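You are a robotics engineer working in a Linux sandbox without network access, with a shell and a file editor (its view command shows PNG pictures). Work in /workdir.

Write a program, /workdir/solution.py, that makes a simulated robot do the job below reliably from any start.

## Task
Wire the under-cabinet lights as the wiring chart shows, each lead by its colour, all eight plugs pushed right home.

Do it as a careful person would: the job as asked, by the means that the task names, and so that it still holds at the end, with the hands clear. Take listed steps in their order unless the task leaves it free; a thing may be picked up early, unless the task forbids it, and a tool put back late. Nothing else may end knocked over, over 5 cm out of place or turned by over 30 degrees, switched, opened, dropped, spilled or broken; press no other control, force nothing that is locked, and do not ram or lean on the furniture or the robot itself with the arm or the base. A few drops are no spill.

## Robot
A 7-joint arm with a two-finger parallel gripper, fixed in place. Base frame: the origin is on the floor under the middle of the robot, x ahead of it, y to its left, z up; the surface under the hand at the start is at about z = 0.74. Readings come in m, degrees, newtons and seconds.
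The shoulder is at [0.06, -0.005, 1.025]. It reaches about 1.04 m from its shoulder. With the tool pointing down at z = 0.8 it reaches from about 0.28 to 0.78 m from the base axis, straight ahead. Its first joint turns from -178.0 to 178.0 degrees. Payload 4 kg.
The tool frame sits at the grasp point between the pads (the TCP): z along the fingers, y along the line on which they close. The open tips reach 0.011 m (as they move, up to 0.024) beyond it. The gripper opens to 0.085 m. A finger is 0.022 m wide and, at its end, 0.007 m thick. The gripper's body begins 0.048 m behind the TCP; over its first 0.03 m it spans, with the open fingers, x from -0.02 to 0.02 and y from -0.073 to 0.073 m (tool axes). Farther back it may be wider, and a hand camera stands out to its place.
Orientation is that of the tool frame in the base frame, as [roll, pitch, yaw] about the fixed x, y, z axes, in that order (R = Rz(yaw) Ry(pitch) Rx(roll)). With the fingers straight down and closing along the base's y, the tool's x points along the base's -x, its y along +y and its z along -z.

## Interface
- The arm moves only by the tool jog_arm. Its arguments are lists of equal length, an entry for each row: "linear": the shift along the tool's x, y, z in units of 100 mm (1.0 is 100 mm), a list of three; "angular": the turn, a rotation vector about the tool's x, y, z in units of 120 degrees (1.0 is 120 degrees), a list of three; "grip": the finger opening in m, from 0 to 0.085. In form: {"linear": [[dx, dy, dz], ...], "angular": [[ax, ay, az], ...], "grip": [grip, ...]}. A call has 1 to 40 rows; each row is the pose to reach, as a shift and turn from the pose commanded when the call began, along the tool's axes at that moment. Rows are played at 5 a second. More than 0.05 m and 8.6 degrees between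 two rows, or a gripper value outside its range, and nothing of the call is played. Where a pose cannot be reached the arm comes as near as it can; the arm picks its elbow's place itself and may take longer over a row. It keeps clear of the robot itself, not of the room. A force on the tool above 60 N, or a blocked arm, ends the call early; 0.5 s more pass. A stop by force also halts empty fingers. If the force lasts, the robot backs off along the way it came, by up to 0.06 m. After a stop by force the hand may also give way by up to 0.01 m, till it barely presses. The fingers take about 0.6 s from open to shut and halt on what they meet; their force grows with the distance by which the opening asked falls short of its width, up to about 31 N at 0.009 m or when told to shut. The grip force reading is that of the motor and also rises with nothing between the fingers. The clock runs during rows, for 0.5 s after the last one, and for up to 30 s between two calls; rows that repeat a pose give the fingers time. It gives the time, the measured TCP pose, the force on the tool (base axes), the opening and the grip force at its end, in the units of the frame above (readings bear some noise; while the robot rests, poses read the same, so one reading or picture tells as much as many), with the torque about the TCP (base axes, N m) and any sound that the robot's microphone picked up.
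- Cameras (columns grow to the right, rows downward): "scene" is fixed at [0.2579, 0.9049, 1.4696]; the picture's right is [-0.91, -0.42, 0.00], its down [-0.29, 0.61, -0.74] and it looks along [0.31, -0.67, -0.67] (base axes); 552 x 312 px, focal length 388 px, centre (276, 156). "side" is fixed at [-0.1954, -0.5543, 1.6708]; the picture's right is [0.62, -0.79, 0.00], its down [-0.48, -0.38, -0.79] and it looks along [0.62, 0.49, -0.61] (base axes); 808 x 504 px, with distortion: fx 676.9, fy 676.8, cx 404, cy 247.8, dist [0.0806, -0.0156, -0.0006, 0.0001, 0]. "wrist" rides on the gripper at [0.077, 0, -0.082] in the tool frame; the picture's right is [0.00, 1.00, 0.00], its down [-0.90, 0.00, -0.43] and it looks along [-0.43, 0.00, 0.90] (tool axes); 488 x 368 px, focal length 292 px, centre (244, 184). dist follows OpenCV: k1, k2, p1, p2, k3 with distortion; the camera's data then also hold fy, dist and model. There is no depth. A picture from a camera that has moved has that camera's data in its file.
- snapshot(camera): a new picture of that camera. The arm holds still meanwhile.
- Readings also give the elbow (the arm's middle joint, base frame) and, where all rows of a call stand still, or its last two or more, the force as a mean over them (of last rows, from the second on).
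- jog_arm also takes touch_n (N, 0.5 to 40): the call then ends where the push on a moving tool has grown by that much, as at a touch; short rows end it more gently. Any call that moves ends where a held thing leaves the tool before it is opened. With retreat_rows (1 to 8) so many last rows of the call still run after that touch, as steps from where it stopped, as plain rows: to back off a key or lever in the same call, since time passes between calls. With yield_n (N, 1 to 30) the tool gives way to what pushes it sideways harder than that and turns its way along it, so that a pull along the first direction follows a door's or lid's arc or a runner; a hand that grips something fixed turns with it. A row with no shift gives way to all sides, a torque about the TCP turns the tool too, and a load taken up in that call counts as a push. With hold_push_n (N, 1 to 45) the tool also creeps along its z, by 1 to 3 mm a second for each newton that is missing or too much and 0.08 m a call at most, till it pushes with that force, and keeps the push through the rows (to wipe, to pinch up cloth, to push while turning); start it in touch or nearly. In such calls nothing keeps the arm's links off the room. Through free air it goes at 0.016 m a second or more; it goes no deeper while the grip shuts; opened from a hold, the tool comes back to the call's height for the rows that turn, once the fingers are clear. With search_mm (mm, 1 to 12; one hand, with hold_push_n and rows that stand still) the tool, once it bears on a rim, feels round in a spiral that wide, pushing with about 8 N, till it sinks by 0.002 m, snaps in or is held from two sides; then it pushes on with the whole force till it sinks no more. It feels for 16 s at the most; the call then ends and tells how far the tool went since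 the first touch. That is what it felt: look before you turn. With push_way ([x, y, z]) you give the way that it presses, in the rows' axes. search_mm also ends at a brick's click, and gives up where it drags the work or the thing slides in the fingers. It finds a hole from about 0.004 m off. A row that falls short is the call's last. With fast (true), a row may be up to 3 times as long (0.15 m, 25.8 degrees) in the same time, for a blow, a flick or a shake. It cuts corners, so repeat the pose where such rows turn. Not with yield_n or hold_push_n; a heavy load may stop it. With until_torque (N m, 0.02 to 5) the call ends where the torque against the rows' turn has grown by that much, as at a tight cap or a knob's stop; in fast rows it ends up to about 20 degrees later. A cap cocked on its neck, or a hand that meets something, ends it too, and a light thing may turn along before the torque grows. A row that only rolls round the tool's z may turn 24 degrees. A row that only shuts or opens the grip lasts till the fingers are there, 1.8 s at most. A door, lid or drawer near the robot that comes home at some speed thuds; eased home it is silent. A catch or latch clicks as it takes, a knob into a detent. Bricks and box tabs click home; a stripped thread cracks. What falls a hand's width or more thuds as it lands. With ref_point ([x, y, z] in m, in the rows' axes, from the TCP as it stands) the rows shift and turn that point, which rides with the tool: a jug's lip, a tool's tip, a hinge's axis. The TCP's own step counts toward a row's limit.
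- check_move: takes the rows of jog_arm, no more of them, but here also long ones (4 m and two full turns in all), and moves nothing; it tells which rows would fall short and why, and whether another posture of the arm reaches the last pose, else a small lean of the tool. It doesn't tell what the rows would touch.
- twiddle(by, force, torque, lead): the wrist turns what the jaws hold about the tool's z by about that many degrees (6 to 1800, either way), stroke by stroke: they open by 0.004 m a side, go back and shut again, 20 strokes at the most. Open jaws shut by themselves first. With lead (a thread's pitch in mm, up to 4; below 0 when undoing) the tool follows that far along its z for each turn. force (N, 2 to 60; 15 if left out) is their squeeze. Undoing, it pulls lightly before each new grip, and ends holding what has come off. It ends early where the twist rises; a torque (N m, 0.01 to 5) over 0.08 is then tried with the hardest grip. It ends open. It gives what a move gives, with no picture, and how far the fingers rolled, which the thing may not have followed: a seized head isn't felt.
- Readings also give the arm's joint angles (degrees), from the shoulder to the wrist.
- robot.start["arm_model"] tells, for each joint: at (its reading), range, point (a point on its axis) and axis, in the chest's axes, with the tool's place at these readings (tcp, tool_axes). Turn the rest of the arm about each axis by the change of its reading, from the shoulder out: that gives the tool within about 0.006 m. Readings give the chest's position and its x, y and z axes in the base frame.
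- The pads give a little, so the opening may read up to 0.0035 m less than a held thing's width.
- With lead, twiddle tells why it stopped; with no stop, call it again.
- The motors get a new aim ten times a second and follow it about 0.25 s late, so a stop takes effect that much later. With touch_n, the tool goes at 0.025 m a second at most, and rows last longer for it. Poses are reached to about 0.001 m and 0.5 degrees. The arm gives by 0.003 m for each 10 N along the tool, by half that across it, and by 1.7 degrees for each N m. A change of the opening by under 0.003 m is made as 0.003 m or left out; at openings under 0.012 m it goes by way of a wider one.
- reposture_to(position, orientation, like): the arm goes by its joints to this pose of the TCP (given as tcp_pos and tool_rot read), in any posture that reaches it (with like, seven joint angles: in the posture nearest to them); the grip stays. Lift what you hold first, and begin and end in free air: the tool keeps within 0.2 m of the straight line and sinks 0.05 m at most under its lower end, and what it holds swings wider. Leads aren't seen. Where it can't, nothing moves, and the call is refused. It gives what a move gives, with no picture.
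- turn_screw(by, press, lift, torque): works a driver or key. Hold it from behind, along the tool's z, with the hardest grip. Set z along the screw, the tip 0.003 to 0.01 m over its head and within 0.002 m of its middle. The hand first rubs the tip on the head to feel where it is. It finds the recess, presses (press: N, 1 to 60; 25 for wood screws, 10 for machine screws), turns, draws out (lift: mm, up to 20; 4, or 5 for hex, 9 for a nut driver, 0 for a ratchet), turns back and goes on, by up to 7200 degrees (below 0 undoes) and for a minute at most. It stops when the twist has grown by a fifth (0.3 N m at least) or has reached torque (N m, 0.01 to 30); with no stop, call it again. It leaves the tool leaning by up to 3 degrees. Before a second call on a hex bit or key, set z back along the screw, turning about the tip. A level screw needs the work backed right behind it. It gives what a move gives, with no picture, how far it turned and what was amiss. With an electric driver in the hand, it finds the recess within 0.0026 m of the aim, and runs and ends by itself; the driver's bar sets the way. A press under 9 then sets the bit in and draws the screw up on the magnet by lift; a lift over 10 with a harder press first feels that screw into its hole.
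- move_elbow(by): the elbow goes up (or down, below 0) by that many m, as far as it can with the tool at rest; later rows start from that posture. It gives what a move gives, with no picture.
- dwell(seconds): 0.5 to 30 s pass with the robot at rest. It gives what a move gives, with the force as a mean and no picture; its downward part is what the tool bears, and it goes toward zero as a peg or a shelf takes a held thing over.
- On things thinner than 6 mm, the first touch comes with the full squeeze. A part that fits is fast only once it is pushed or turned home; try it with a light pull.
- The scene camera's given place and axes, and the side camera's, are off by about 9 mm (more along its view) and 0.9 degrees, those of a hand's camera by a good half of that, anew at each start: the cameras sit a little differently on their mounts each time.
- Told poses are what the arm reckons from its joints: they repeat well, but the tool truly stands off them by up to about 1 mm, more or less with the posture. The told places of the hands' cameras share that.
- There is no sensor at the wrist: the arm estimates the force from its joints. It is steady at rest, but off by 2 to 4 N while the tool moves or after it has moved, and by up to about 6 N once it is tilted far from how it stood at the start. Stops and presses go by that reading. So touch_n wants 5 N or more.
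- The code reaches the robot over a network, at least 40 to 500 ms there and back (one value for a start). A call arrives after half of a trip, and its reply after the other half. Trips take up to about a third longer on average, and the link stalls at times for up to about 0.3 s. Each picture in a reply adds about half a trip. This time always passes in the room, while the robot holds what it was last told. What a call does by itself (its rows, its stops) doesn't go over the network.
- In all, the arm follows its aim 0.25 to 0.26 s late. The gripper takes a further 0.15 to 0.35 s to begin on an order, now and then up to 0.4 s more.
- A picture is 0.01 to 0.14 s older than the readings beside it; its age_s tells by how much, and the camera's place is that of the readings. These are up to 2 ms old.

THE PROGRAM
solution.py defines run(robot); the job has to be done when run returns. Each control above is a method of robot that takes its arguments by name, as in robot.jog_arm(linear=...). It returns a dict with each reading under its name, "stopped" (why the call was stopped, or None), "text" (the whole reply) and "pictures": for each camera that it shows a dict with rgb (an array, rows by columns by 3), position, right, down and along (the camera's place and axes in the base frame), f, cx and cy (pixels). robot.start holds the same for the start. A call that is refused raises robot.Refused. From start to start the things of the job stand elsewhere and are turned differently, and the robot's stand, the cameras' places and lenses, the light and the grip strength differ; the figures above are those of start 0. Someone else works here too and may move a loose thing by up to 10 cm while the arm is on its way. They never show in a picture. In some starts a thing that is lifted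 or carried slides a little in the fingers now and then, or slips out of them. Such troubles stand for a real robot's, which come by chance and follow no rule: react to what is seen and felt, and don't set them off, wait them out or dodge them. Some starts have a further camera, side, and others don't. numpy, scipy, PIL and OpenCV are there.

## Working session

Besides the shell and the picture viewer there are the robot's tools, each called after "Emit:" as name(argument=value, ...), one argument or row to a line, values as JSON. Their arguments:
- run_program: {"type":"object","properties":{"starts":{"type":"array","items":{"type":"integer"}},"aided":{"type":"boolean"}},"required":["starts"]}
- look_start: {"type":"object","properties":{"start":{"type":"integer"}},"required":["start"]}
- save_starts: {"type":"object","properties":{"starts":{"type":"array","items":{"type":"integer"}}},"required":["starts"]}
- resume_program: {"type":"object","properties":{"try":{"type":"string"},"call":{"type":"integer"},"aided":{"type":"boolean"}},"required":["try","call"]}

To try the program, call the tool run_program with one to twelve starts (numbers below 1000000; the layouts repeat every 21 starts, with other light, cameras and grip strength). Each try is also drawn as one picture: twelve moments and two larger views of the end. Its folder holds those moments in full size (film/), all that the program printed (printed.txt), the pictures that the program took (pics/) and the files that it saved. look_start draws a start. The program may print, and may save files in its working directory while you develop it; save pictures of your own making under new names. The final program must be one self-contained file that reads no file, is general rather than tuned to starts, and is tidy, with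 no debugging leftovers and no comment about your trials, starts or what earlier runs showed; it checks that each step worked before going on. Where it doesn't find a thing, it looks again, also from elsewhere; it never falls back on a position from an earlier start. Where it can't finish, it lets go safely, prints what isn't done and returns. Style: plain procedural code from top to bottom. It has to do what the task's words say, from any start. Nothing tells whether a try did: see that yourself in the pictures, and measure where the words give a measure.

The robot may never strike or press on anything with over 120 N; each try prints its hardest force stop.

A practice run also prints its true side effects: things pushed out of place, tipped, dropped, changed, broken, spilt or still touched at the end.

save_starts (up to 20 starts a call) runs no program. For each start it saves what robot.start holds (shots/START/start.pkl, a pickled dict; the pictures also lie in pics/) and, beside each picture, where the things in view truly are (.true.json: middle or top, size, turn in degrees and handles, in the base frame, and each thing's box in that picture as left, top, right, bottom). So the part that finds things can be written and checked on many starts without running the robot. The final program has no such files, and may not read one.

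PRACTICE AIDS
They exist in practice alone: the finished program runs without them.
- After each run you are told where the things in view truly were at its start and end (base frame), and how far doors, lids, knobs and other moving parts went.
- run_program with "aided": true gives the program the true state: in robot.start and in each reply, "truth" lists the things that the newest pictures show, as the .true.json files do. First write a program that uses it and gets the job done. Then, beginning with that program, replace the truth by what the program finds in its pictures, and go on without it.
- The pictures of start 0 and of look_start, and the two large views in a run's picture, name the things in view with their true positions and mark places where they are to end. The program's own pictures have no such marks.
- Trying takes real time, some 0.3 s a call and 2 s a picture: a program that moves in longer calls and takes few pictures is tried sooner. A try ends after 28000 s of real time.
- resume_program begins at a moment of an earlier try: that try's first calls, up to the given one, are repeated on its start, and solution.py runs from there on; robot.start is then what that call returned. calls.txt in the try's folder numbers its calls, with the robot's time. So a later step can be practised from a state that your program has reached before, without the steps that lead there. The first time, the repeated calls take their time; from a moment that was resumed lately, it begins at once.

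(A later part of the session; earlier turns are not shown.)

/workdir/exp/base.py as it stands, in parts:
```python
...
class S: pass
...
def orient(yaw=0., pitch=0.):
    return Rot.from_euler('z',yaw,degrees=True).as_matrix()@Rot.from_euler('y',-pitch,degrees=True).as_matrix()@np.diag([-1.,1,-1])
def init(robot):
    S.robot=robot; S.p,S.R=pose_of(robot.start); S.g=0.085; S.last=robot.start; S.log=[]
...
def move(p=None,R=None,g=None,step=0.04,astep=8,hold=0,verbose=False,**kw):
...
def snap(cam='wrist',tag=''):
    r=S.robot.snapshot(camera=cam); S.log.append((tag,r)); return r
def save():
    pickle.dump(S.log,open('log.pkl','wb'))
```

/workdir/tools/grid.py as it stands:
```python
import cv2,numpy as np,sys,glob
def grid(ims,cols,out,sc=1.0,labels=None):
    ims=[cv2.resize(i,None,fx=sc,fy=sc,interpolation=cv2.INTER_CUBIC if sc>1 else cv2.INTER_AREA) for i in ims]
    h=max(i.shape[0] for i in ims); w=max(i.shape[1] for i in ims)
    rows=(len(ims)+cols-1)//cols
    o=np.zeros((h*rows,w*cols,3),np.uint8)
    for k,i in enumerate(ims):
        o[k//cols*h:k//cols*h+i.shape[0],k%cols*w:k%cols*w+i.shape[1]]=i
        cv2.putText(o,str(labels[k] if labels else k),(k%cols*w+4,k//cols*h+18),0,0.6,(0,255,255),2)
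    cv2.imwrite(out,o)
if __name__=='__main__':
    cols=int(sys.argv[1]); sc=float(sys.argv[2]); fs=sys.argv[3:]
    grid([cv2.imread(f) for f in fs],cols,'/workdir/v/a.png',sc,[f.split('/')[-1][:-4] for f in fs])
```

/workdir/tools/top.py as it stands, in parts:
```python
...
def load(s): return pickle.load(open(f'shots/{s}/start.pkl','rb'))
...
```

View /workdir/v/a.png

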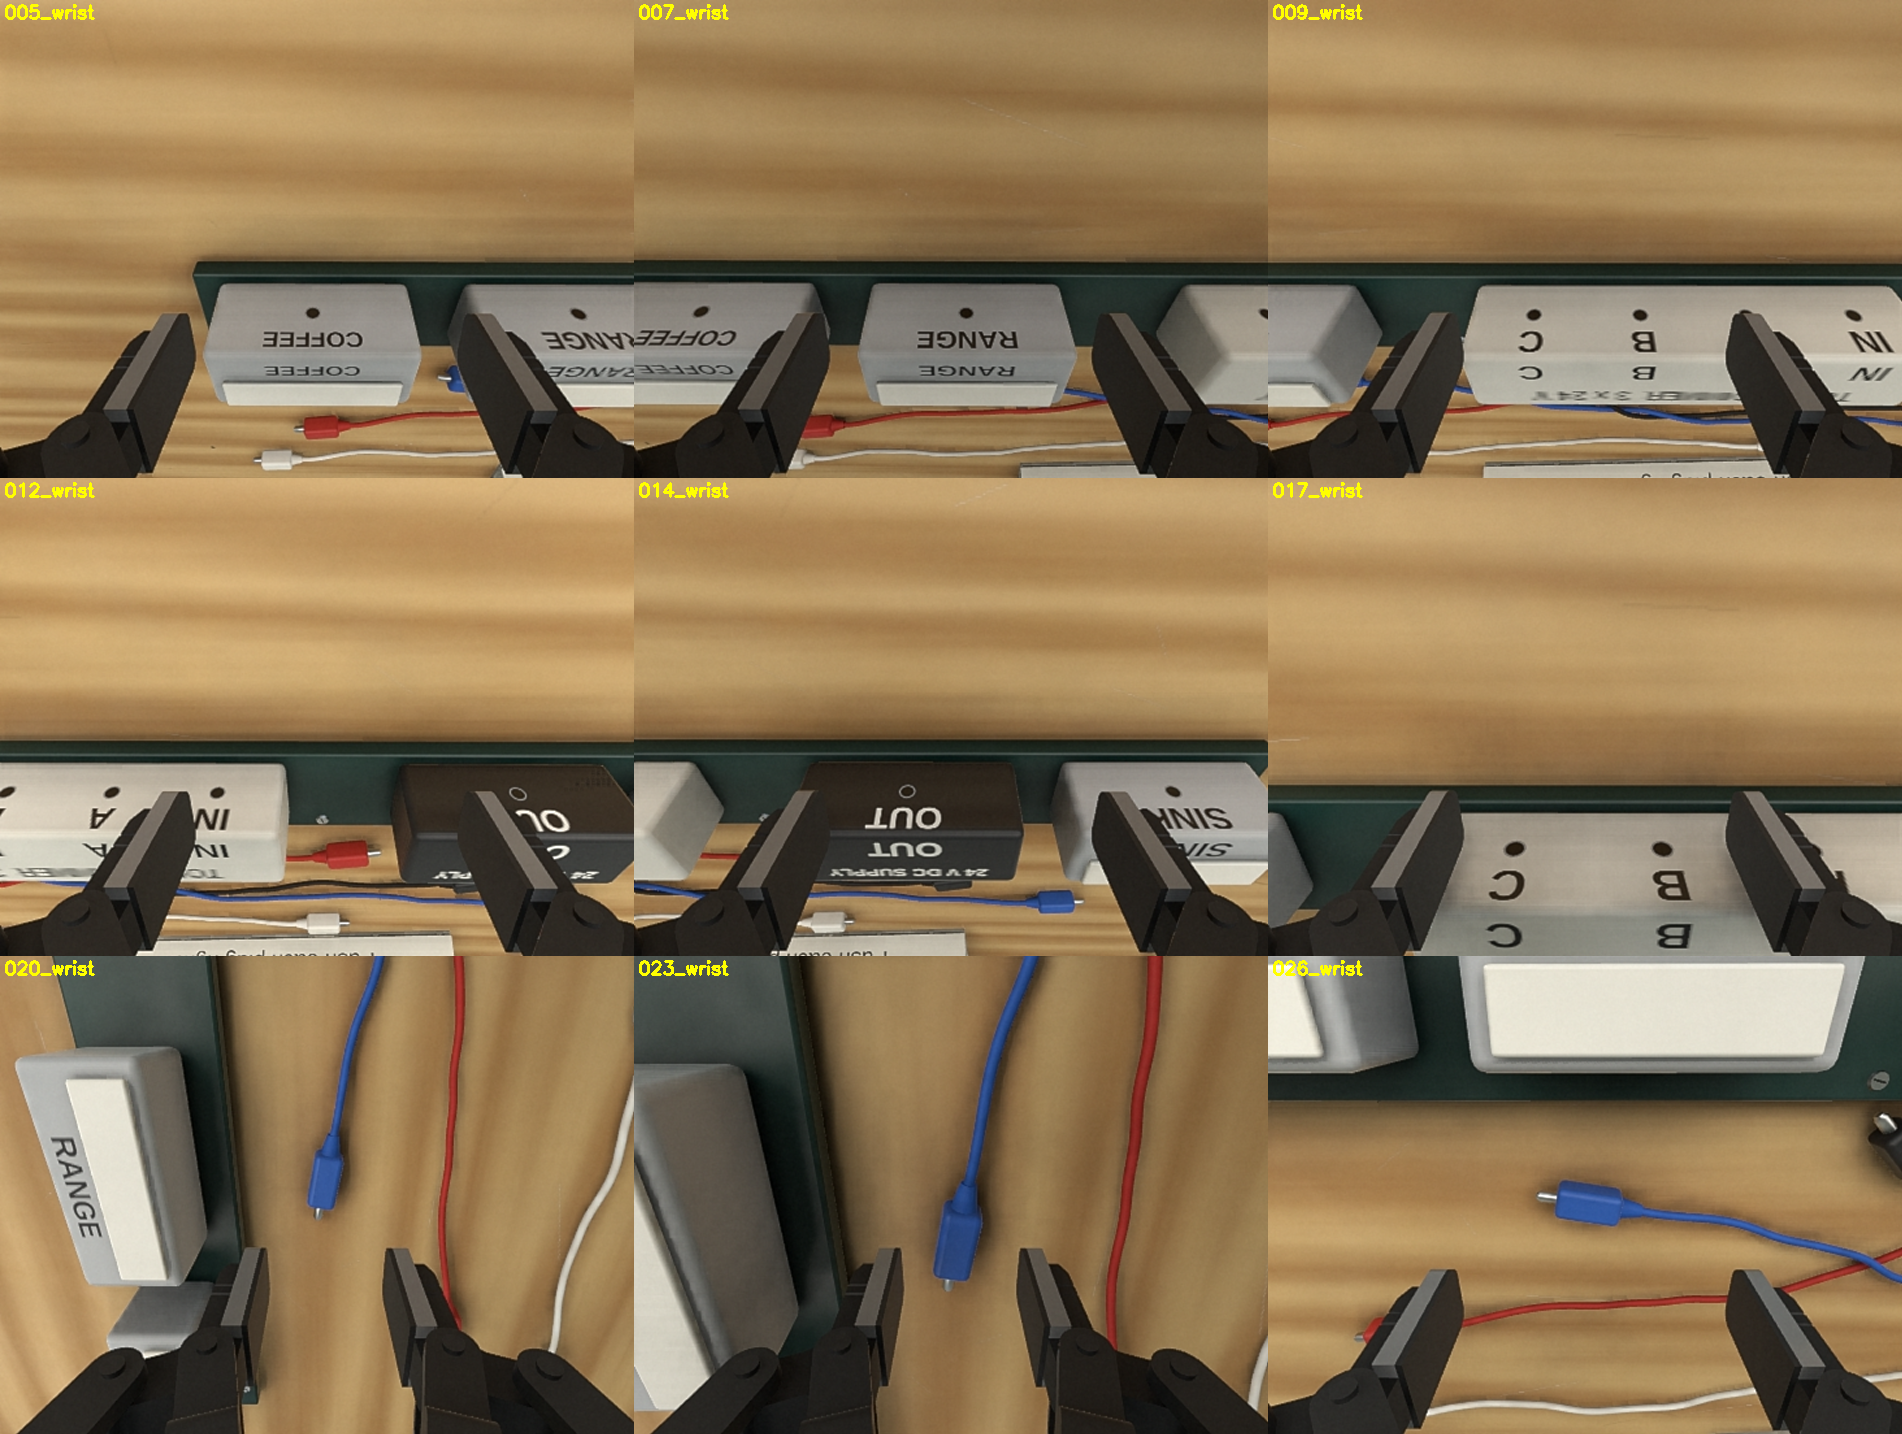

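```bash
cd /workdir; cat > exp/e2.py <<'E'
def camat(c,R):
    return np.array(c)-R@np.array([0.077,0,-0.082])
def look(target,dist,yaw,pitch,roll=0):
    R=orient(yaw,pitch)
    R=R@Rot.from_euler('x',roll,degrees=True).as_matrix()
    al=R@np.array([-0.43,0,0.903]); al=al-0.25*(R@np.array([-0.903,0,-0.43])); al/=np.linalg.norm(al)
    move(camat(np.array(target)-al*dist,R),R); 
    r=snap(); S.log[-1]=(S.last,r)
    print('J',S.last['joint angles'])
def run(robot):
    init(robot)
    for y in (0.58,0.45,0.3,0.15,0.0,-0.1):
        look([0.49,y,0.77],0.22,0 if y>0.1 else -25,25)
    for y in (-0.1,0.05,0.2,0.35,0.5):
        look([0.51,y,0.78],0.24,-90,0)
    for y in (0.55,0.4,0.25,0.1,-0.05):
        look([0.51,y,0.78],0.24,-180,-15)
    look([0.51,0.25,0.78],0.3,-270,0)
    look([0.51,0.45,0.78],0.3,-270,0)
    move([0.5,0.2,0.95],orient(-180,0))
    move([0.38,0.2,0.85],orient(-180,0))
    for g in (0.06,0.04,0.03,0.015,0.0):
        move(g=g,hold=4); r=snap(); S.log[-1]=(S.last,r)
    move([0.38,0.2,0.775])
    move([0.38,0.2,0.75],touch_n=5,step=0.003,verbose=True)
    r=robot.dwell(seconds=1); print(r['text'])
    move([0.38,0.2,0.8],g=0.03)
    move([0.38,0.2,0.775])
    move([0.38,0.2,0.75],touch_n=5,step=0.003,verbose=True)
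    r=robot.dwell(seconds=1); print(r['text'])
    move([0.38,0.2,0.85])
    save()
E
cat exp/base.py exp/e2.py > solution.py
```

```text
(no output)
```

Emit:
run_program(
  starts=[1],
)

```text
start 1: the program ran to its end; ended at 63 s after 56 calls; force stops 0; side effects: none; picture: runs/004_start1/film.png
truly, at the start (base frame, m): black lead middle [0.626, 0.31, 0.744]; black plug middle [0.611, 0.497, 0.747], turned -89.0 degrees; black plug middle [0.555, 0.146, 0.748], turned -135.0 degrees; red lead middle [0.617, 0.15, 0.743]; red plug middle [0.575, 0.398, 0.747], turned 114.0 degrees; red plug middle [0.66, -0.099, 0.747], turned -101.0 degrees; blue lead middle [0.636, 0.295, 0.744]; blue plug middle [0.654, 0.586, 0.747], turned -29.0 degrees; blue plug middle [0.58, 0.008, 0.747], turned -123.0 degrees; white lead middle [0.716, 0.12, 0.743]; white plug middle [0.697, 0.382, 0.747], turned -82.0 degrees; white plug middle [0.734, -0.142, 0.747], turned -88.0 degrees
truly, at the end (base frame, m): black lead middle [0.626, 0.31, 0.744]; black plug middle [0.611, 0.497, 0.747], turned -89.0 degrees; black plug middle [0.555, 0.146, 0.748], turned -135.0 degrees; red lead middle [0.617, 0.15, 0.743]; red plug middle [0.575, 0.398, 0.747], turned 114.0 degrees; red plug middle [0.66, -0.099, 0.747], turned -101.0 degrees; blue lead middle [0.636, 0.295, 0.744]; blue plug middle [0.654, 0.586, 0.747], turned -29.0 degrees; blue plug middle [0.58, 0.008, 0.747], turned -123.0 degrees; white lead middle [0.716, 0.12, 0.743]; white plug middle [0.697, 0.382, 0.747], turned -82.0 degrees; white plug middle [0.734, -0.142, 0.747], turned -88.0 degrees
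he tool got t 54.5 []
clock: 54.5
tcp_pos: [0.3805, 0.1998, 0.7638]
tool_rot: [180.0, 0.0, -0.1]
force: [-0.4, -1.4, 1.3]
moment: [0.23, -0.12, -0.14]
opening: 0.0
grip_force: 30.2
joint angles: [53.2, 39.5, 30.2, 120.5, -39.7, 30.1, 6.5]
elbow: [0.2271, 0.2129, 1.347]
joints allow a turn about the tool's z of: [210.0, -270.0]
chest position: [0.0001, -0.0, 1.0247]
chest axes: [[1.0, 0.0, 0.0], [0.0, 1.0, 0.0], [0.0, 0.0, 1.0]]
stopped in row 6: the force on the tool changed by as much as was asked; the commanded pose now lies on the row's line, as far along as the tool got
clock: 56.1
tcp_pos: [0.3804, 0.1998, 0.7638]
tool_rot: [180.0, 0.0, -0.1]
force: [-0.5, -1.3, 0.9]
mean force: [-0.43, -1.4, 0.97]
moment: [0.19, -0.12, -0.13]
opening: 0.0
grip_force: 29.7
joint angles: [53.2, 39.5, 30.2, 120.5, -39.7, 30.1, 6.6]
elbow: [0.2271, 0.2129, 1.347]
chest position: [0.0001, -0.0, 1.0247]
chest axes: [[1.0, 0.0, 0.0], [0.0, 1.0, 0.0], [0.0, 0.0, 1.0]]
move [0.38 0.2  0.8 ] err [-0.4  0.1  0.2] [0. 0. 0.] F [-0.5, 0.2, 0.0] open 0.03 0.1 stop None t 57.4 []
move [0.38  0.2   0.775] err [-0.4  0.5 -0.1] [-0.1  0.1  0. ] F [0.9, -2.5, 0.8] open 0.03 0.1 stop None t 58.2 []
move [0.38 0.2  0.75] err [-0.2  0.3 13.3] [0. 0. 0.] F [-0.4, -0.3, 0.7] open 0.03 0.2 stop stopped in row 6: the force on the tool changed by as much as was asked; the commanded pose now lies on the row's line, as far along as the tool got t 59.9 []
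clock: 59.9
tcp_pos: [0.3798, 0.2003, 0.7633]
tool_rot: [180.0, 0.0, -0.1]
force: [-0.4, -0.3, 0.7]
moment: [-0.04, -0.17, -0.09]
opening: 0.03
grip_force: 0.2
joint angles: [52.9, 39.4, 29.6, 120.5, -39.1, 29.8, 5.9]
elbow: [0.2278, 0.2109, 1.3479]
joints allow a turn about the tool's z of: [210.0, -270.0]
chest position: [0.0001, -0.0, 1.0247]
chest axes: [[1.0, 0.0, 0.0], [0.0, 1.0, 0.0], [0.0, 0.0, 1.0]]
stopped in row 6: the force on the tool changed by as much as was asked; the commanded pose now lies on the row's line, as far along as the tool got
clock: 61.5
tcp_pos: [0.3799, 0.2003, 0.7633]
tool_rot: [180.0, 0.0, -0.1]
force: [-0.4, -0.5, 0.1]
mean force: [-0.48, -0.42, 0.26]
moment: [-0.04, -0.17, -0.09]
opening: 0.03
grip_force: 0.1
joint angles: [52.9, 39.4, 29.6, 120.5, -39.1, 29.8, 5.9]
elbow: [0.2278, 0.2109, 1.3479]
chest position: [0.0001, -0.0, 1.0247]
chest axes: [[1.0, 0.0, 0.0], [0.0, 1.0, 0.0], [0.0, 0.0, 1.0]]
move [0.38 0.2  0.85] err [-0.1 -0.2  0.8] [ 0.1 -0.1 -0.1] F [0.5, -1.0, -1.3] open 0.03 0.1 stop None t 62.7 []
```

```bash
cd /workdir; head -42 runs/004_start1/printed.txt | cut -c1-200; python3 tools/grid.py 5 0.8 $(ls runs/004_start1/pics/*wrist.png | tail -n +2 | head -20)
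```

```text
move [0.4638 0.58   0.9052] err [-0.   0.   1.3] [-0.  0.  0.] F [-0.2, -0.6, -0.2] open 0.0852 0.0 stop None t 3.3 []
J [67.5, 53.6, 7.2, 52.7, 18.4, 63.7, 109.5]
move [0.4638 0.45   0.9052] err [-0.4  0.8 -0.6] [-0.   0.1 -0. ] F [-1.1, -1.1, -1.5] open 0.0852 0.0 stop None t 5.6 []
J [64.0, 38.5, 9.0, 84.2, 21.5, 45.9, 109.0]
move [0.4638 0.3    0.9052] err [-0.5 -0.3 -0.6] [0.18 0.   0.18] F [0.8, -0.8, 0.2] open 0.0852 0.1 stop None t 7.1 []
J [56.0, 25.3, 11.7, 109.4, 25.5, 30.4, 113.6]
move [0.4638 0.15   0.9052] err [-0.7  0.7 -0.3] [0.18 0.   0.18] F [-0.4, 0.5, -0.8] open 0.0852 0.1 stop None t 8.6 []
J [36.5, 15.5, 9.7, 125.7, 27.7, 18.6, 127.7]
move [0.4663 0.0111 0.9052] err [-0.7  0.2  0.3] [ 0. -0. -0.] F [-1.4, 0.0, -0.8] open 0.0852 0.0 stop None t 10.4 []
J [31.7, 14.2, 22.6, 128.6, 27.3, 19.7, 120.0]
move [ 0.4663 -0.0889  0.9052] err [ 0.4  0.3 -0.4] [ 0.08 -0.04  0.14] F [-1.0, -1.4, -0.5] open 0.0852 0.0 stop None t 11.8 []
J [2.7, 13.3, 11.4, 129.2, 18.1, 14.4, 146.3]
move [ 0.51   -0.1295  0.9332] err [ 0.7 -0.4  0.6] [-0.   0.1 -0. ] F [0.6, -0.4, 0.0] open 0.0852 0.1 stop None t 15.0 []
J [-3.6, 28.1, 18.9, 92.2, -10.0, 61.5, 115.3]
move [0.51   0.0205 0.9332] err [0.4 0.8 0.8] [-0.1  0.1 -0. ] F [0.9, -1.1, -0.2] open 0.0852 0.0 stop None t 16.6 []
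J [15.7, 25.9, 18.9, 95.8, -9.3, 59.9, 96.1]
move [0.51   0.1705 0.9332] err [ 0.4  0.3 -0. ] [-0.2  0.1 -0. ] F [0.0, -1.4, -0.5] open 0.0852 0.1 stop None t 18.1 []
J [31.6, 29.6, 16.8, 89.5, -9.1, 62.4, 77.4]
move [0.51   0.3205 0.9332] err [-0.4  0.4 -0.3] [-0.2  0.1 -0. ] F [-0.3, -0.9, 0.0] open 0.0852 0.0 stop None t 19.6 []
J [44.0, 38.5, 15.8, 73.3, -10.3, 69.8, 62.1]
move [0.51   0.4705 0.9332] err [-0.4  0.4 -0.3] [-0.1  0.1  0.1] F [-0.1, -0.6, -0.9] open 0.0852 0.0 stop None t 21.2 []
J [50.6, 53.7, 13.7, 42.6, -11.0, 84.7, 48.7]
move [0.4419 0.55   0.9204] err [-0.1  0.  -0.2] [-0.  -0.  -0.1] F [-0.3, 0.1, -0.9] open 0.0852 0.1 stop None t 24.6 []
J [76.8, 53.3, 40.2, 55.1, -20.6, 70.3, -47.2]
move [0.4419 0.4    0.9204] err [-0.1 -0.3 -0.2] [ 0.19 -0.   -0.05] F [0.2, -0.6, -0.2] open 0.0852 0.1 stop None t 26.3 []
J [78.1, 37.4, 42.2, 88.4, -17.5, 51.9, -35.1]
move [0.4419 0.25   0.9204] err [ 0.2 -0.5  0.3] [ 0.29 -0.   -0.02] F [-1.3, -0.9, -0.1] open 0.0852 0.1 stop None t 27.8 []
J [70.6, 24.0, 42.8, 109.9, -13.1, 39.6, -23.1]
move [0.4419 0.1    0.9204] err [ 0.  -0.3 -0.1] [ 0.19  0.1  -0.05] F [-0.1, 0.2, -0.5] open 0.0852 0.1 stop None t 29.6 []
J [54.2, 14.5, 44.0, 122.2, -12.9, 33.1, -2.5]
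move [ 0.4419 -0.05    0.9204] err [ 0.  -0.5  0.6] [ 0.1   0.1  -0.07] F [-0.3, -0.3, -1.0] open 0.0852 0.1 stop None t 31.2 []
J [26.7, 12.7, 43.4, 124.1, -22.8, 34.1, 32.4]
move [0.51   0.2676 0.9921] err [-0.6  0.7  0.4] [-0.2  0.2 -0.1] F [-0.9, -1.4, -1.1] open 0.0852 0.0 stop None t 34.7 []
J [65.2, 45.4, 71.9, 74.8, -42.4, 88.5, -88.7]
move [0.51   0.4676 0.9921] err [ 0.4 -0.1 -0.6] [-0.3  0.2 -0. ] F [0.2, -0.9, -0.5] open 0.0852 0.1 stop None t 36.6 []
J [60.6, 59.2, 65.0, 33.6, -52.9, 103.4, -119.7]
move [0.5  0.2  0.95] err [-0.3 -0.2  0.3] [ 0.1  0.1 -0. ] F [0.3, -0.4, 0.1] open 0.0852 0.0 stop None t 39.7 []
move [0.38 0.2  0.85] err [-0.1  0.3 -0.3] [-0.   0.  -0.1] F [-0.8, -0.7, 0.2] open 0.0852 0.1 stop None t 41.1 []
move [0.38 0.2  0.85] err [0.4 0.  0.1] [-0.   0.  -0.1] F [-0.1, -1.3, -0.4] open 0.06 0.0 stop None t 43.1 []
move [0.38 0.2  0.85] err [0.4 0.  0. ] [-0.   0.  -0.1] F [-0.2, -1.3, -0.4] open 0.04 0.0 stop None t 45.2 []
move [0.38 0.2  0.85] err [0.4 0.  0. ] [-0.   0.  -0.1] F [-0.1, -1.4, -0.2] open 0.03 0.0 stop None t 47.3 []
move [0.38 0.2  0.85] err [0.4 0.  0.1] [-0.   0.  -0.1] F [-0.2, -1.3, -0.3] open 0.0152 0.1 stop None t 49.5 []
```

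View /workdir/v/a.png

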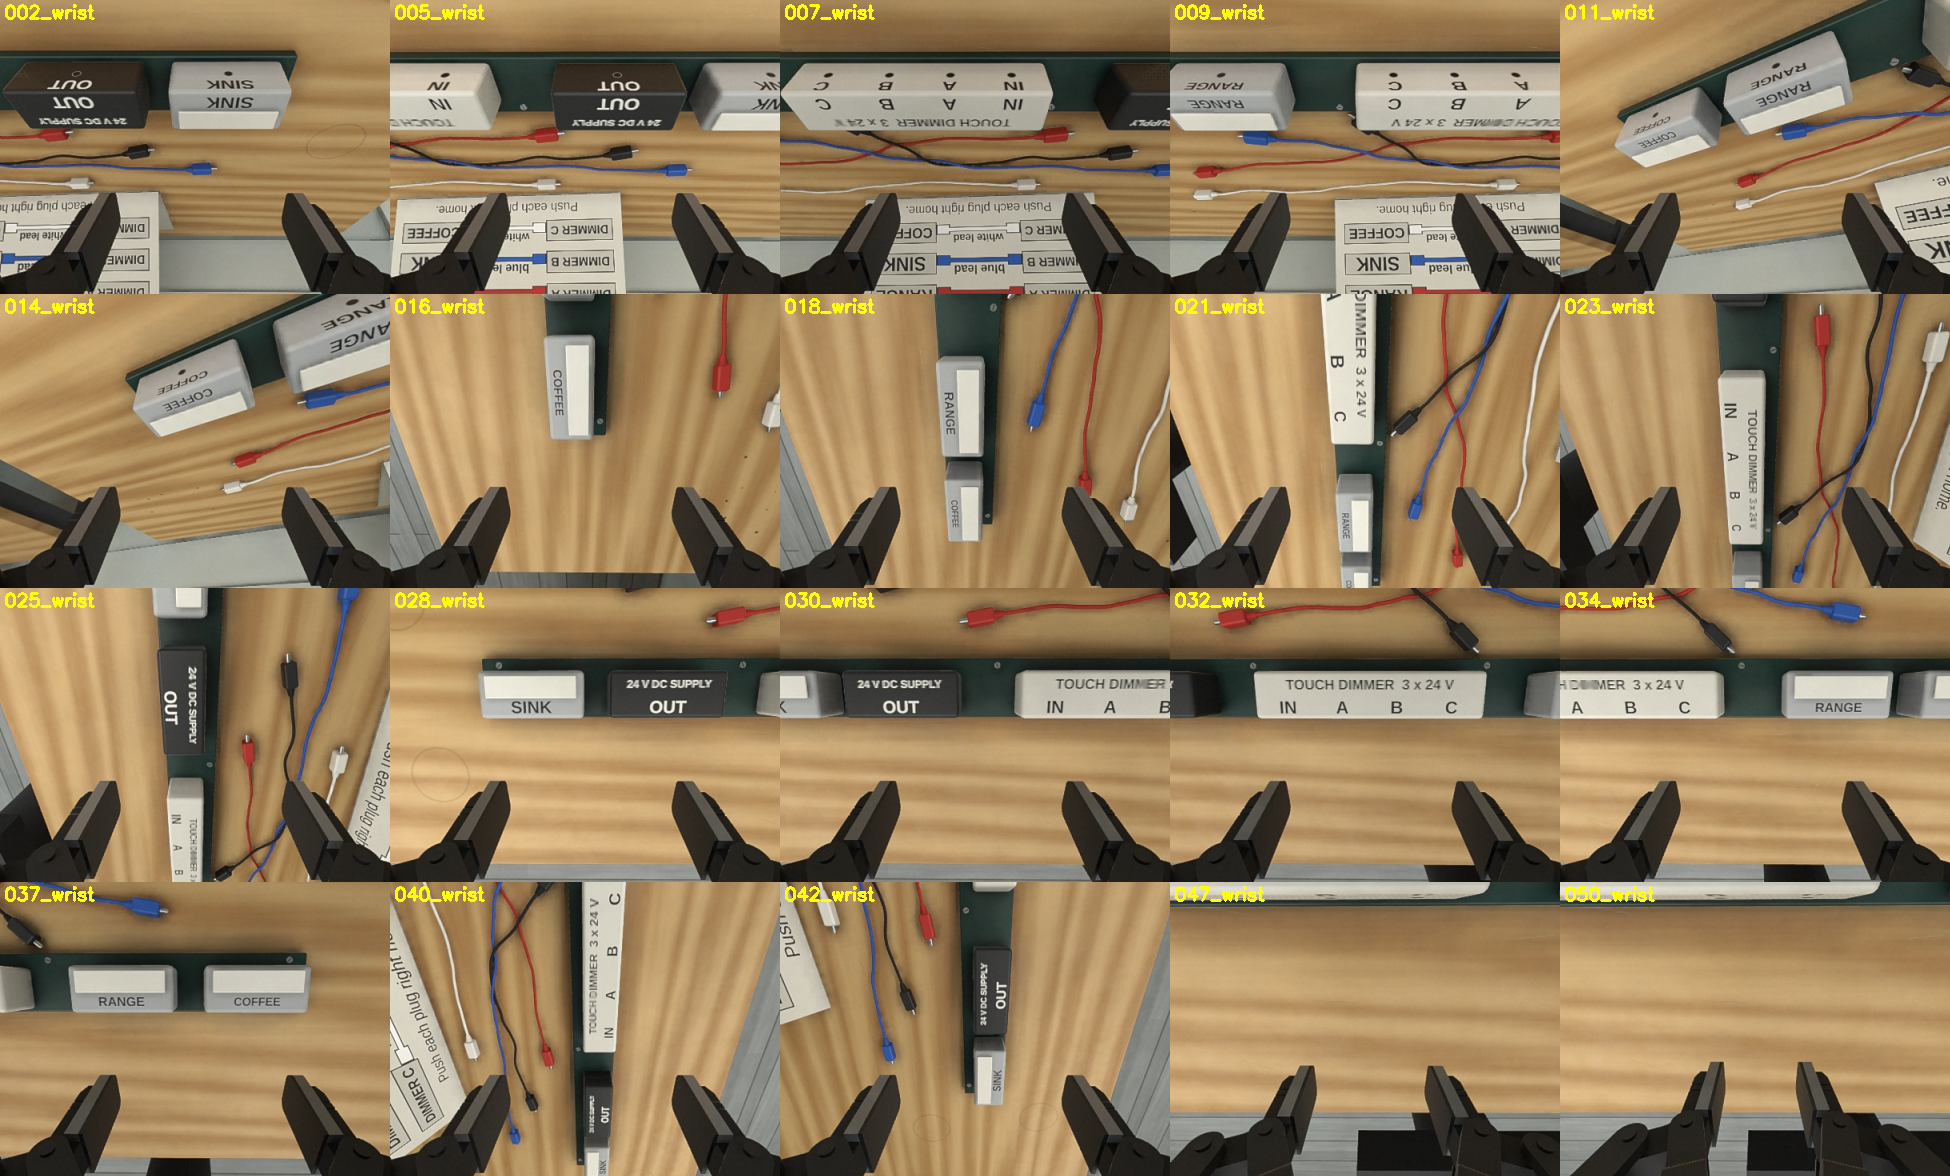

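```bash
cd /workdir; cat > tools/ba.py <<'E'
import pickle,cv2,numpy as np,sys
from scipy.spatial.transform import Rotation as Rot
from scipy.optimize import least_squares
def cam_of(p,m=np.zeros(6)):
    A=np.array([p['right'],p['down'],p['along']],float).T
    u,_,vt=np.linalg.svd(A); A=u@vt
    return np.array(p['position'])+A@m[:3], A@Rot.from_rotvec(m[3:6]).as_matrix()
def proj(p,P,m):
    c,A=cam_of(p,m); d=(P-c)@A
    return np.stack([d[...,0]/d[...,2]*p['f']+p['cx']-.5,d[...,1]/d[...,2]*p['f']+p['cy']-.5],-1)
def rays(p,uv,m):
    c,A=cam_of(p,m); d=np.stack([(uv[...,0]+.5-p['cx'])/p['f'],(uv[...,1]+.5-p['cy'])/p['f'],np.ones(uv.shape[:-1])],-1)@A.T
    return c,d/np.linalg.norm(d,axis=-1,keepdims=True)
def ortho(p,P,m,gray=False):
    uv=proj(p,P,m).astype(np.float32)
    im=p['rgb']
    if gray: im=cv2.cvtColor(im,cv2.COLOR_RGB2GRAY).astype(np.float32)
    ok=(uv[...,0]>2)&(uv[...,0]<485)&(uv[...,1]>2)&(uv[...,1]<235)
    return cv2.remap(im,uv[...,0],uv[...,1],cv2.INTER_CUBIC),ok
def calibrate(pics,m,z,box,search=20,res=0.0006):
    xs=np.arange(box[0],box[1],res); ys=np.arange(box[2],box[3],res)
    P=np.stack(np.broadcast_arrays(xs[:,None],ys[None,:],z),-1)
    O=[ortho(p,P,m,True) for p in pics]
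    H=14; pairs=[]
    for i,(a,oa) in enumerate(O):
        mk=cv2.erode(oa.astype(np.uint8),np.ones((2*H+1,2*H+1),np.uint8),borderValue=0)
        pts=cv2.goodFeaturesToTrack(a,60,0.05,10,mask=mk,blockSize=11)
        if pts is None: continue
        for u,v in pts[:,0].astype(int):
            T=a[v-H:v+H+1,u-H:u+H+1]
            for j,(b,ob) in enumerate(O):
                if j==i or v-H-search<0 or u-H-search<0 or v+H+search+1>b.shape[0] or u+H+search+1>b.shape[1]: continue
                if not ob[v-H:v+H+1,u-H:u+H+1].all(): continue
                s=cv2.matchTemplate(b[v-H-search:v+H+search+1,u-H-search:u+H+search+1],T,cv2.TM_CCOEFF_NORMED)
                _,mx,_,(a0,b0)=cv2.minMaxLoc(s)
                if mx<0.93 or not(0<a0<2*search and 0<b0<2*search): continue
                du=(s[b0,a0-1]-s[b0,a0+1])/(2*(s[b0,a0-1]+s[b0,a0+1]-2*mx)); dv=(s[b0-1,a0]-s[b0+1,a0])/(2*(s[b0-1,a0]+s[b0+1,a0]-2*mx))
                Q=P[v,u]+res*np.array([b0+dv-search,a0+du-search,0])
                pairs.append((i,j,proj(pics[i],P[v,u],m),proj(pics[j],Q,m)))
    I=np.array([p[0] for p in pairs]);J=np.array([p[1] for p in pairs]);U=np.array([p[2] for p in pairs]);V=np.array([p[3] for p in pairs])
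    def hit(K,W,m,z):
        o=np.zeros((len(K),3))
        for k in set(K):
            c,d=rays(pics[k],W[K==k],m); o[K==k]=c+d*((z-c[2])/d[:,2:])
        return o
    def f(x): return ((hit(I,U,x[:6],x[6])-hit(J,V,x[:6],x[6]))[:,:2]*1000).ravel()
    def g(x): return np.r_[f(x),x[:3]/0.004,x[3:6]/0.007]
    r=least_squares(g,np.r_[m,z],loss='cauchy',f_scale=0.5,x_scale=0.001)
    e=np.linalg.norm(f(r.x).reshape(-1,2),axis=1)
    print(len(pairs),'mm',np.round(r.x[:3]*1000,2),'deg',np.round(np.degrees(r.x[3:6]),2),'z',round(r.x[6],4),'res',np.round(np.percentile(e,[25,50,75,90]),2))
    return r.x[:6],r.x[6]
if __name__=='__main__':
    L=pickle.load(open('runs/004_start1/log.pkl','rb'))
    pics=[r['pictures']['wrist'] for t,r in L][:18]
    m=np.zeros(6); z=0.785
    for it in range(3): m,z=calibrate(pics,m,z,(0.46,0.56,-0.2,0.7),20 if it==0 else 8)
    np.save('exp/m1.npy',m)
    res=0.0004
    ims=[]
    for k,y0 in ((11,0.45),(13,0.15),(15,-0.17)):
        xs=np.arange(0.56,0.47,-res); ys=np.arange(y0+0.25,y0,-res)
        P=np.stack(np.broadcast_arrays(xs[:,None],ys[None,:],z),-1)
        ims.append(ortho(pics[k],P,m)[0])
    cv2.imwrite('v/a.png',np.vstack(ims)[:,:,::-1])
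E
python3 tools/ba.py
```

```text
580 mm [-2.16 -0.62 -4.05] deg [-0.13 -0.4  -0.06] z 0.7994 res [0.33 0.59 1.07 1.36]
1195 mm [-2.15 -0.79 -4.79] deg [-0.19 -0.38 -0.1 ] z 0.8 res [0.24 0.54 1.   1.57]
1204 mm [-2.16 -0.54 -4.85] deg [-0.14 -0.37 -0.1 ] z 0.8001 res [0.22 0.51 1.02 1.53]
```

```bash
cd /workdir; cat > tools/ba2.py <<'E'
import sys; sys.path.insert(0,'tools')
from ba import *
from scipy import ndimage as ndi
L=pickle.load(open('runs/004_start1/log.pkl','rb'))
pics=[r['pictures']['wrist'] for t,r in L][:18]
L3=pickle.load(open('runs/003_start1/log.pkl','rb'))
pics+= [r['pictures']['wrist'] for t,r in L3 if 'wrist' in r['pictures']][1:7]
m=np.load('exp/m1.npy')
res=0.0004
# front ortho
out=[]
for k in (0,2,4,18,20,22):
    p=pics[k]; y0=p['position'][1]
    zs=np.arange(0.81,0.735,-res); ys=np.arange(y0+0.12,y0-0.12,-res)
    P=np.stack(np.broadcast_arrays(0.487,ys[None,:600],zs[:,None]),-1)
    out.append(ortho(p,P,m)[0])
for k in (11,13,15,12):
    p=pics[k]; y0=p['position'][1]
    xs=np.arange(0.55,0.475,-res); ys=np.arange(y0+0.12,y0-0.12,-res)
    P=np.stack(np.broadcast_arrays(xs[:,None],ys[None,:600],0.8),-1)
    out.append(ortho(p,P,m)[0])
from grid import grid
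grid([o[:,:,::-1].copy() for o in out],2,'v/a.png')
E
python3 tools/ba2.py
```

```text
(no output)
```

View /workdir/v/a.png

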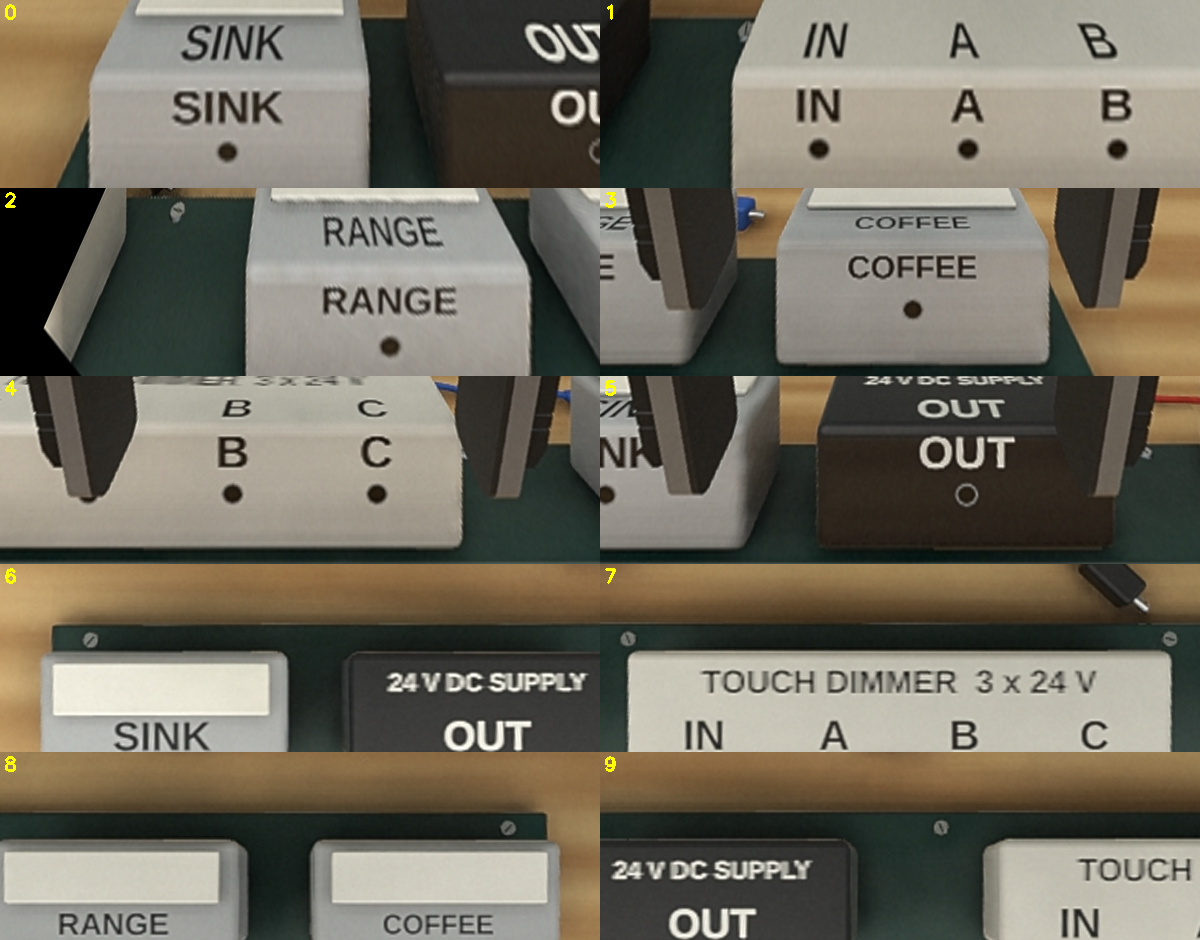

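```bash
cd /workdir; cat > tools/ba3.py <<'E'
import sys; sys.path.insert(0,'tools')
from ba import *
from scipy import ndimage as ndi
L=pickle.load(open('runs/004_start1/log.pkl','rb'))
pics=[r['pictures']['wrist'] for t,r in L][:18]
L3=pickle.load(open('runs/003_start1/log.pkl','rb'))
pics+= [r['pictures']['wrist'] for t,r in L3 if 'wrist' in r['pictures']][1:10]
m=np.load('exp/m1.npy')
def disc(p,m,P,u,v,kind,R=0.008):
    res=0.0002; n=int(R/res); g=np.arange(-n-25,n+26)*res
    G=P+g[:,None,None]*v+g[None,:,None]*u
    uv=proj(p,G,m).astype(np.float32)
    if uv.min()<0 or uv[...,0].max()>487 or uv[...,1].max()>(330 if abs(uv[n,n,0]-244)<70 else 235): return None
    a=cv2.remap(cv2.cvtColor(p['rgb'],cv2.COLOR_RGB2GRAY).astype(np.float32),uv[...,0],uv[...,1],cv2.INTER_CUBIC)
    t=np.arange(-25,26)*res; r=np.hypot(t[:,None],t[None,:])
    T={'d':-1.0*(r<0.0035),'r':1.0*(abs(r-0.0037)<0.0005),'s':1.0*(r<0.0035)}[kind].astype(np.float32)
    s=cv2.matchTemplate(a,cv2.GaussianBlur(T,(0,0),2),cv2.TM_CCOEFF_NORMED)
    _,mx,_,(i,j)=cv2.minMaxLoc(s)
    if mx<0.75: return None
    return proj(p,P+(i-n)*res*u+(j-n)*res*v,m)
X,Y,Z=np.eye(3)
names=['SINK','OUT','IN','A','B','C','RANGE','COFFEE']
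P=np.array([[0.477,y,0.771] for y in (0.605,0.475,0.32,0.268,0.216,0.164,0.02,-0.1)]+[[0.535,y,0.748] for y in (0.645,0.385,0.12,-0.135)])
def tri(obs):
    A=np.zeros((3,3));b=np.zeros(3)
    for k,uv in obs:
        c,d=rays(pics[k],np.array(uv,float),m); M=np.eye(3)-np.outer(d,d); A+=M; b+=M@c
    return np.linalg.solve(A,b)
P[4]=tri([(20,(372/1.3,315/1.3)),(2,(109/.8,76/.8))]); print(P[4])
P[:8,0]=P[4,0];P[:8,2]=P[4,2]
for i,k,uv in ((0,0,(228/.8,73/.8)),(1,0,(76/.8,74/.8)),(2,2,(232/.8,76/.8)),(3,2,(170/.8,76/.8)),(5,2,(49/.8,76/.8)),(6,3,(68/.8,75/.8)),(7,18,(313/1.3,313/1.3))):
    c,d=rays(pics[k],np.array(uv),m); P[i]=c+d*(P[4,2]-c[2])/d[2]
for i,k,uv in ((8,11,(109/.8,77/.8)),(9,11,(352/.8,77/.8)),(10,15,(48/.8,78/.8)),(11,15,(289/.8,78/.8))):
    c,d=rays(pics[k],np.array(uv),m); P[i]=c+d*(0.748-c[2])/d[2]
for it in range(3):
    obs=[]
    for k,p in enumerate(pics):
        for i in range(12):
            if i<8 and p['position'][0]>0.44: continue
            uv=disc(p,m,P[i],Y,Z if i<8 else X,'s' if i>=8 else 'r' if i==1 else 'd',0.008 if it==0 else 0.003)
            if uv is not None: obs.append((k,i,uv))
    def f(x):
        Q=x[6:].reshape(-1,3); return np.concatenate([proj(pics[k],Q[i],x[:6])-uv for k,i,uv in obs]+[x[:3]/0.004*.5,x[3:6]/0.007*.5])
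    r=least_squares(f,np.r_[m,P.ravel()],loss='soft_l1',x_scale=0.001); m=r.x[:6];P=r.x[6:].reshape(-1,3)
    e=np.linalg.norm(f(r.x)[:-6].reshape(-1,2),axis=1)
    print(len(obs),np.bincount([o[1] for o in obs]),np.round(m[:3]*1000,2),np.round(np.degrees(m[3:]),2),np.round(np.percentile(e,[50,90,100]),2))
print(np.round(P*1000,1))
np.save('exp/m1.npy',m)
E
python3 tools/ba3.py
```

```text
[0.47015572 0.22390361 0.77699976]
39 [1 3 2 2 4 4 0 3 2 8 7 3] [-2.29 -1.   -5.28] [-0.31 -0.37 -0.03] [0.39 0.72 1.21]
41 [1 3 2 2 4 4 0 3 2 9 8 3] [-2.41 -0.95 -5.36] [-0.32 -0.36 -0.03] [0.42 0.68 1.03]
40 [0 3 2 2 4 4 0 3 2 9 8 3] [-2.46 -0.99 -5.32] [-0.33 -0.36 -0.01] [0.44 0.72 1.07]
[[ 1.487028e+05 -2.837140e+04 -2.709278e+05]
 [ 4.698000e+02  4.748000e+02  7.762000e+02]
 [ 4.703000e+02  3.275000e+02  7.756000e+02]
 [ 4.703000e+02  2.754000e+02  7.760000e+02]
 [ 4.699000e+02  2.234000e+02  7.765000e+02]
 [ 4.697000e+02  1.715000e+02  7.766000e+02]
 [ 2.898160e+04 -3.953604e+05 -1.648359e+05]
 [ 4.688000e+02 -1.057000e+02  7.763000e+02]
 [ 5.243000e+02  6.494000e+02  7.575000e+02]
 [ 5.244000e+02  3.800000e+02  7.550000e+02]
 [ 5.243000e+02  1.196000e+02  7.551000e+02]
 [ 5.242000e+02 -1.517000e+02  7.532000e+02]]
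```

```bash
cd /workdir; cat > tools/ba2.py <<'E'
import sys; sys.path.insert(0,'tools')
from ba import *
L=pickle.load(open('runs/004_start1/log.pkl','rb'))
pics=[r['pictures']['wrist'] for t,r in L][:18]
m=np.load('exp/m1.npy')
res=0.0005; yc=0.2495
ys=yc+np.arange(0.43,-0.43,-res)
def mosaic(ks,P):
    best=np.full(P.shape[:2],9.);o=np.zeros(P.shape,np.uint8)
    for k in ks:
        im,ok=ortho(pics[k],P,m); d=np.where(ok,abs(P[...,1]-pics[k]['position'][1]),9.)
        o[d<best]=im[d<best]; best=np.minimum(d,best)
    return o
def ticks(o,vals):
    for i,y in enumerate(ys):
        v=round((y-yc)*1000,3)
        if abs(v/10-round(v/10))<0.01:
            o[:4 if round(v)%50 else 9,i]=(255,0,255)
            if round(v)%50==0: cv2.putText(o,str(round(v)),(i-12,20),0,0.4,(255,0,255),1)
    for i,v in enumerate(vals):
        v=round(v*1000,3)
        if abs(v/10-round(v/10))<0.01:
            o[i,::12]=(255,0,0); cv2.putText(o,str(round(v)),(0,i+4),0,0.35,(255,0,255),1)
    return o
zs=np.arange(0.82,0.735,-res); xs=np.arange(0.55,0.45,-res)
a=ticks(mosaic(range(6),np.stack(np.broadcast_arrays(0.470,ys[None],zs[:,None]),-1)),zs)
b=ticks(mosaic(range(11,16),np.stack(np.broadcast_arrays(xs[:,None],ys[None],0.8),-1)),xs)
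c=ticks(mosaic(range(11,16),np.stack(np.broadcast_arrays(xs[:,None],ys[None],0.752),-1)),xs)
d=ticks(mosaic(range(6),np.stack(np.broadcast_arrays(xs[:,None],ys[None],0.752),-1)),xs)
cv2.imwrite('v/a.png',np.vstack([a,b,c,d])[:,:,::-1])
E
python3 tools/ba2.py
```

```text
(no output)
```

View /workdir/v/a.png

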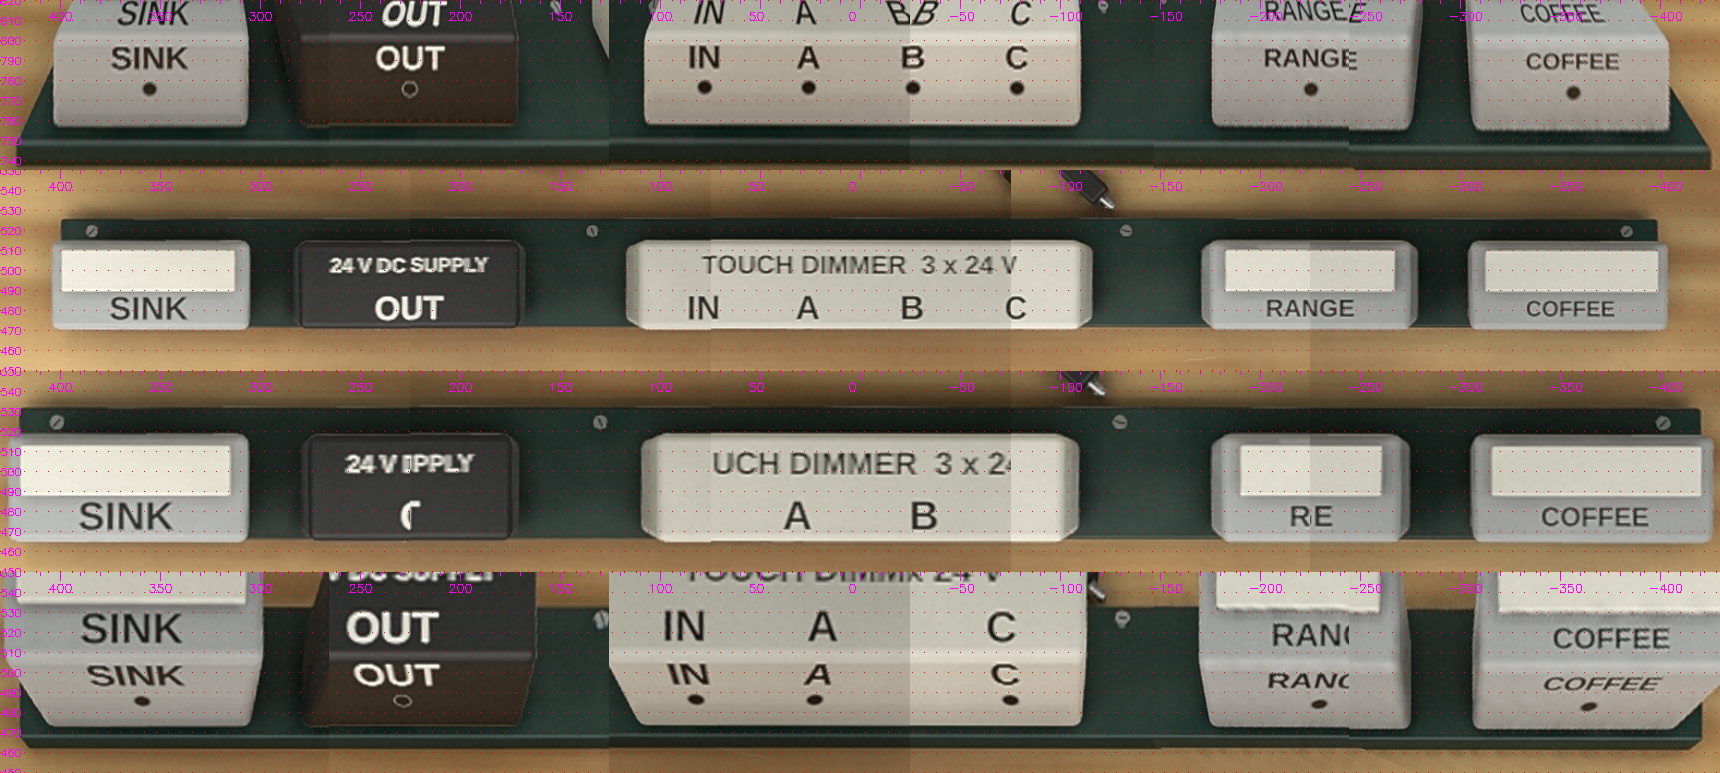

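```bash
cd /workdir; cat >> exp/base.py <<'E'
Z=np.array([0,0,1.])
def along(az,th,roll=0):
    d=np.array([np.cos(np.radians(az)),np.sin(np.radians(az)),0]); t=np.radians(th)
    z=d*np.sin(t)-Z*np.cos(t); x=d*np.cos(t)+Z*np.sin(t)
    return Rot.from_rotvec(d*np.radians(roll)).as_matrix()@np.array([x,np.cross(z,x),z]).T
def shot(cam='wrist'):
    r=S.robot.snapshot(camera=cam); S.log.append((S.last,r)); return r
E
cat > exp/e3.py <<'E'
def run(robot):
    init(robot)
    th=25
    T=robot.start['truth']; print(type(T), T if isinstance(T,list) and len(T)<3 else str(T)[:600])
    c=np.array([0.580,0.008,0.7475]); az=-101
    d=np.array([np.cos(np.radians(az)),np.sin(np.radians(az)),0])
    move([0.5,0.1,1.0],orient(-90)); move(c+[0,0,0.15],along(az,th),g=0.03); shot()
    t=np.radians(th)
    h=0.0235*np.cos(t)+0.011*np.sin(t)+0.0015-0.0075
    a=0.015-0.004-(0.0235*np.sin(t)+0.011*np.cos(t))
    move(c+d*a+Z*(h+0.03)); shot()
    move(c+d*a+Z*h,step=0.01); shot()
    move(g=0.0,hold=2); shot()
    move(c+d*a+Z*(h+0.1)); shot(); shot('side')
    sock=np.array([0.470,0.2234,0.776]); X=np.array([1.,0,0])
    home=sock-X*0.015+X*a+Z*h
    move(home-X*0.04+Z*0.1,along(0,th)); shot(); shot('side')
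    move(home-X*0.04); shot(); shot('side')
    move(home-X*0.015); shot()
    for k in range(-12,8):
        move(home+X*k*0.001); r=robot.dwell(seconds=0.5); print(k,r['mean force'],r['moment'],round((r['tcp_pos'][0]-home[0])*1000,1),[l for l in S.last['text'].split('\n') if 'sound' in l])
        if r['mean force'][0]<-30: break
    shot()
    move(home); move(g=0.03,hold=2); shot()
    move(home+Z*0.08); shot(); shot('side'); shot('scene')
    save()
E
cat exp/base.py exp/e3.py > solution.py
```

```text
(no output)
```

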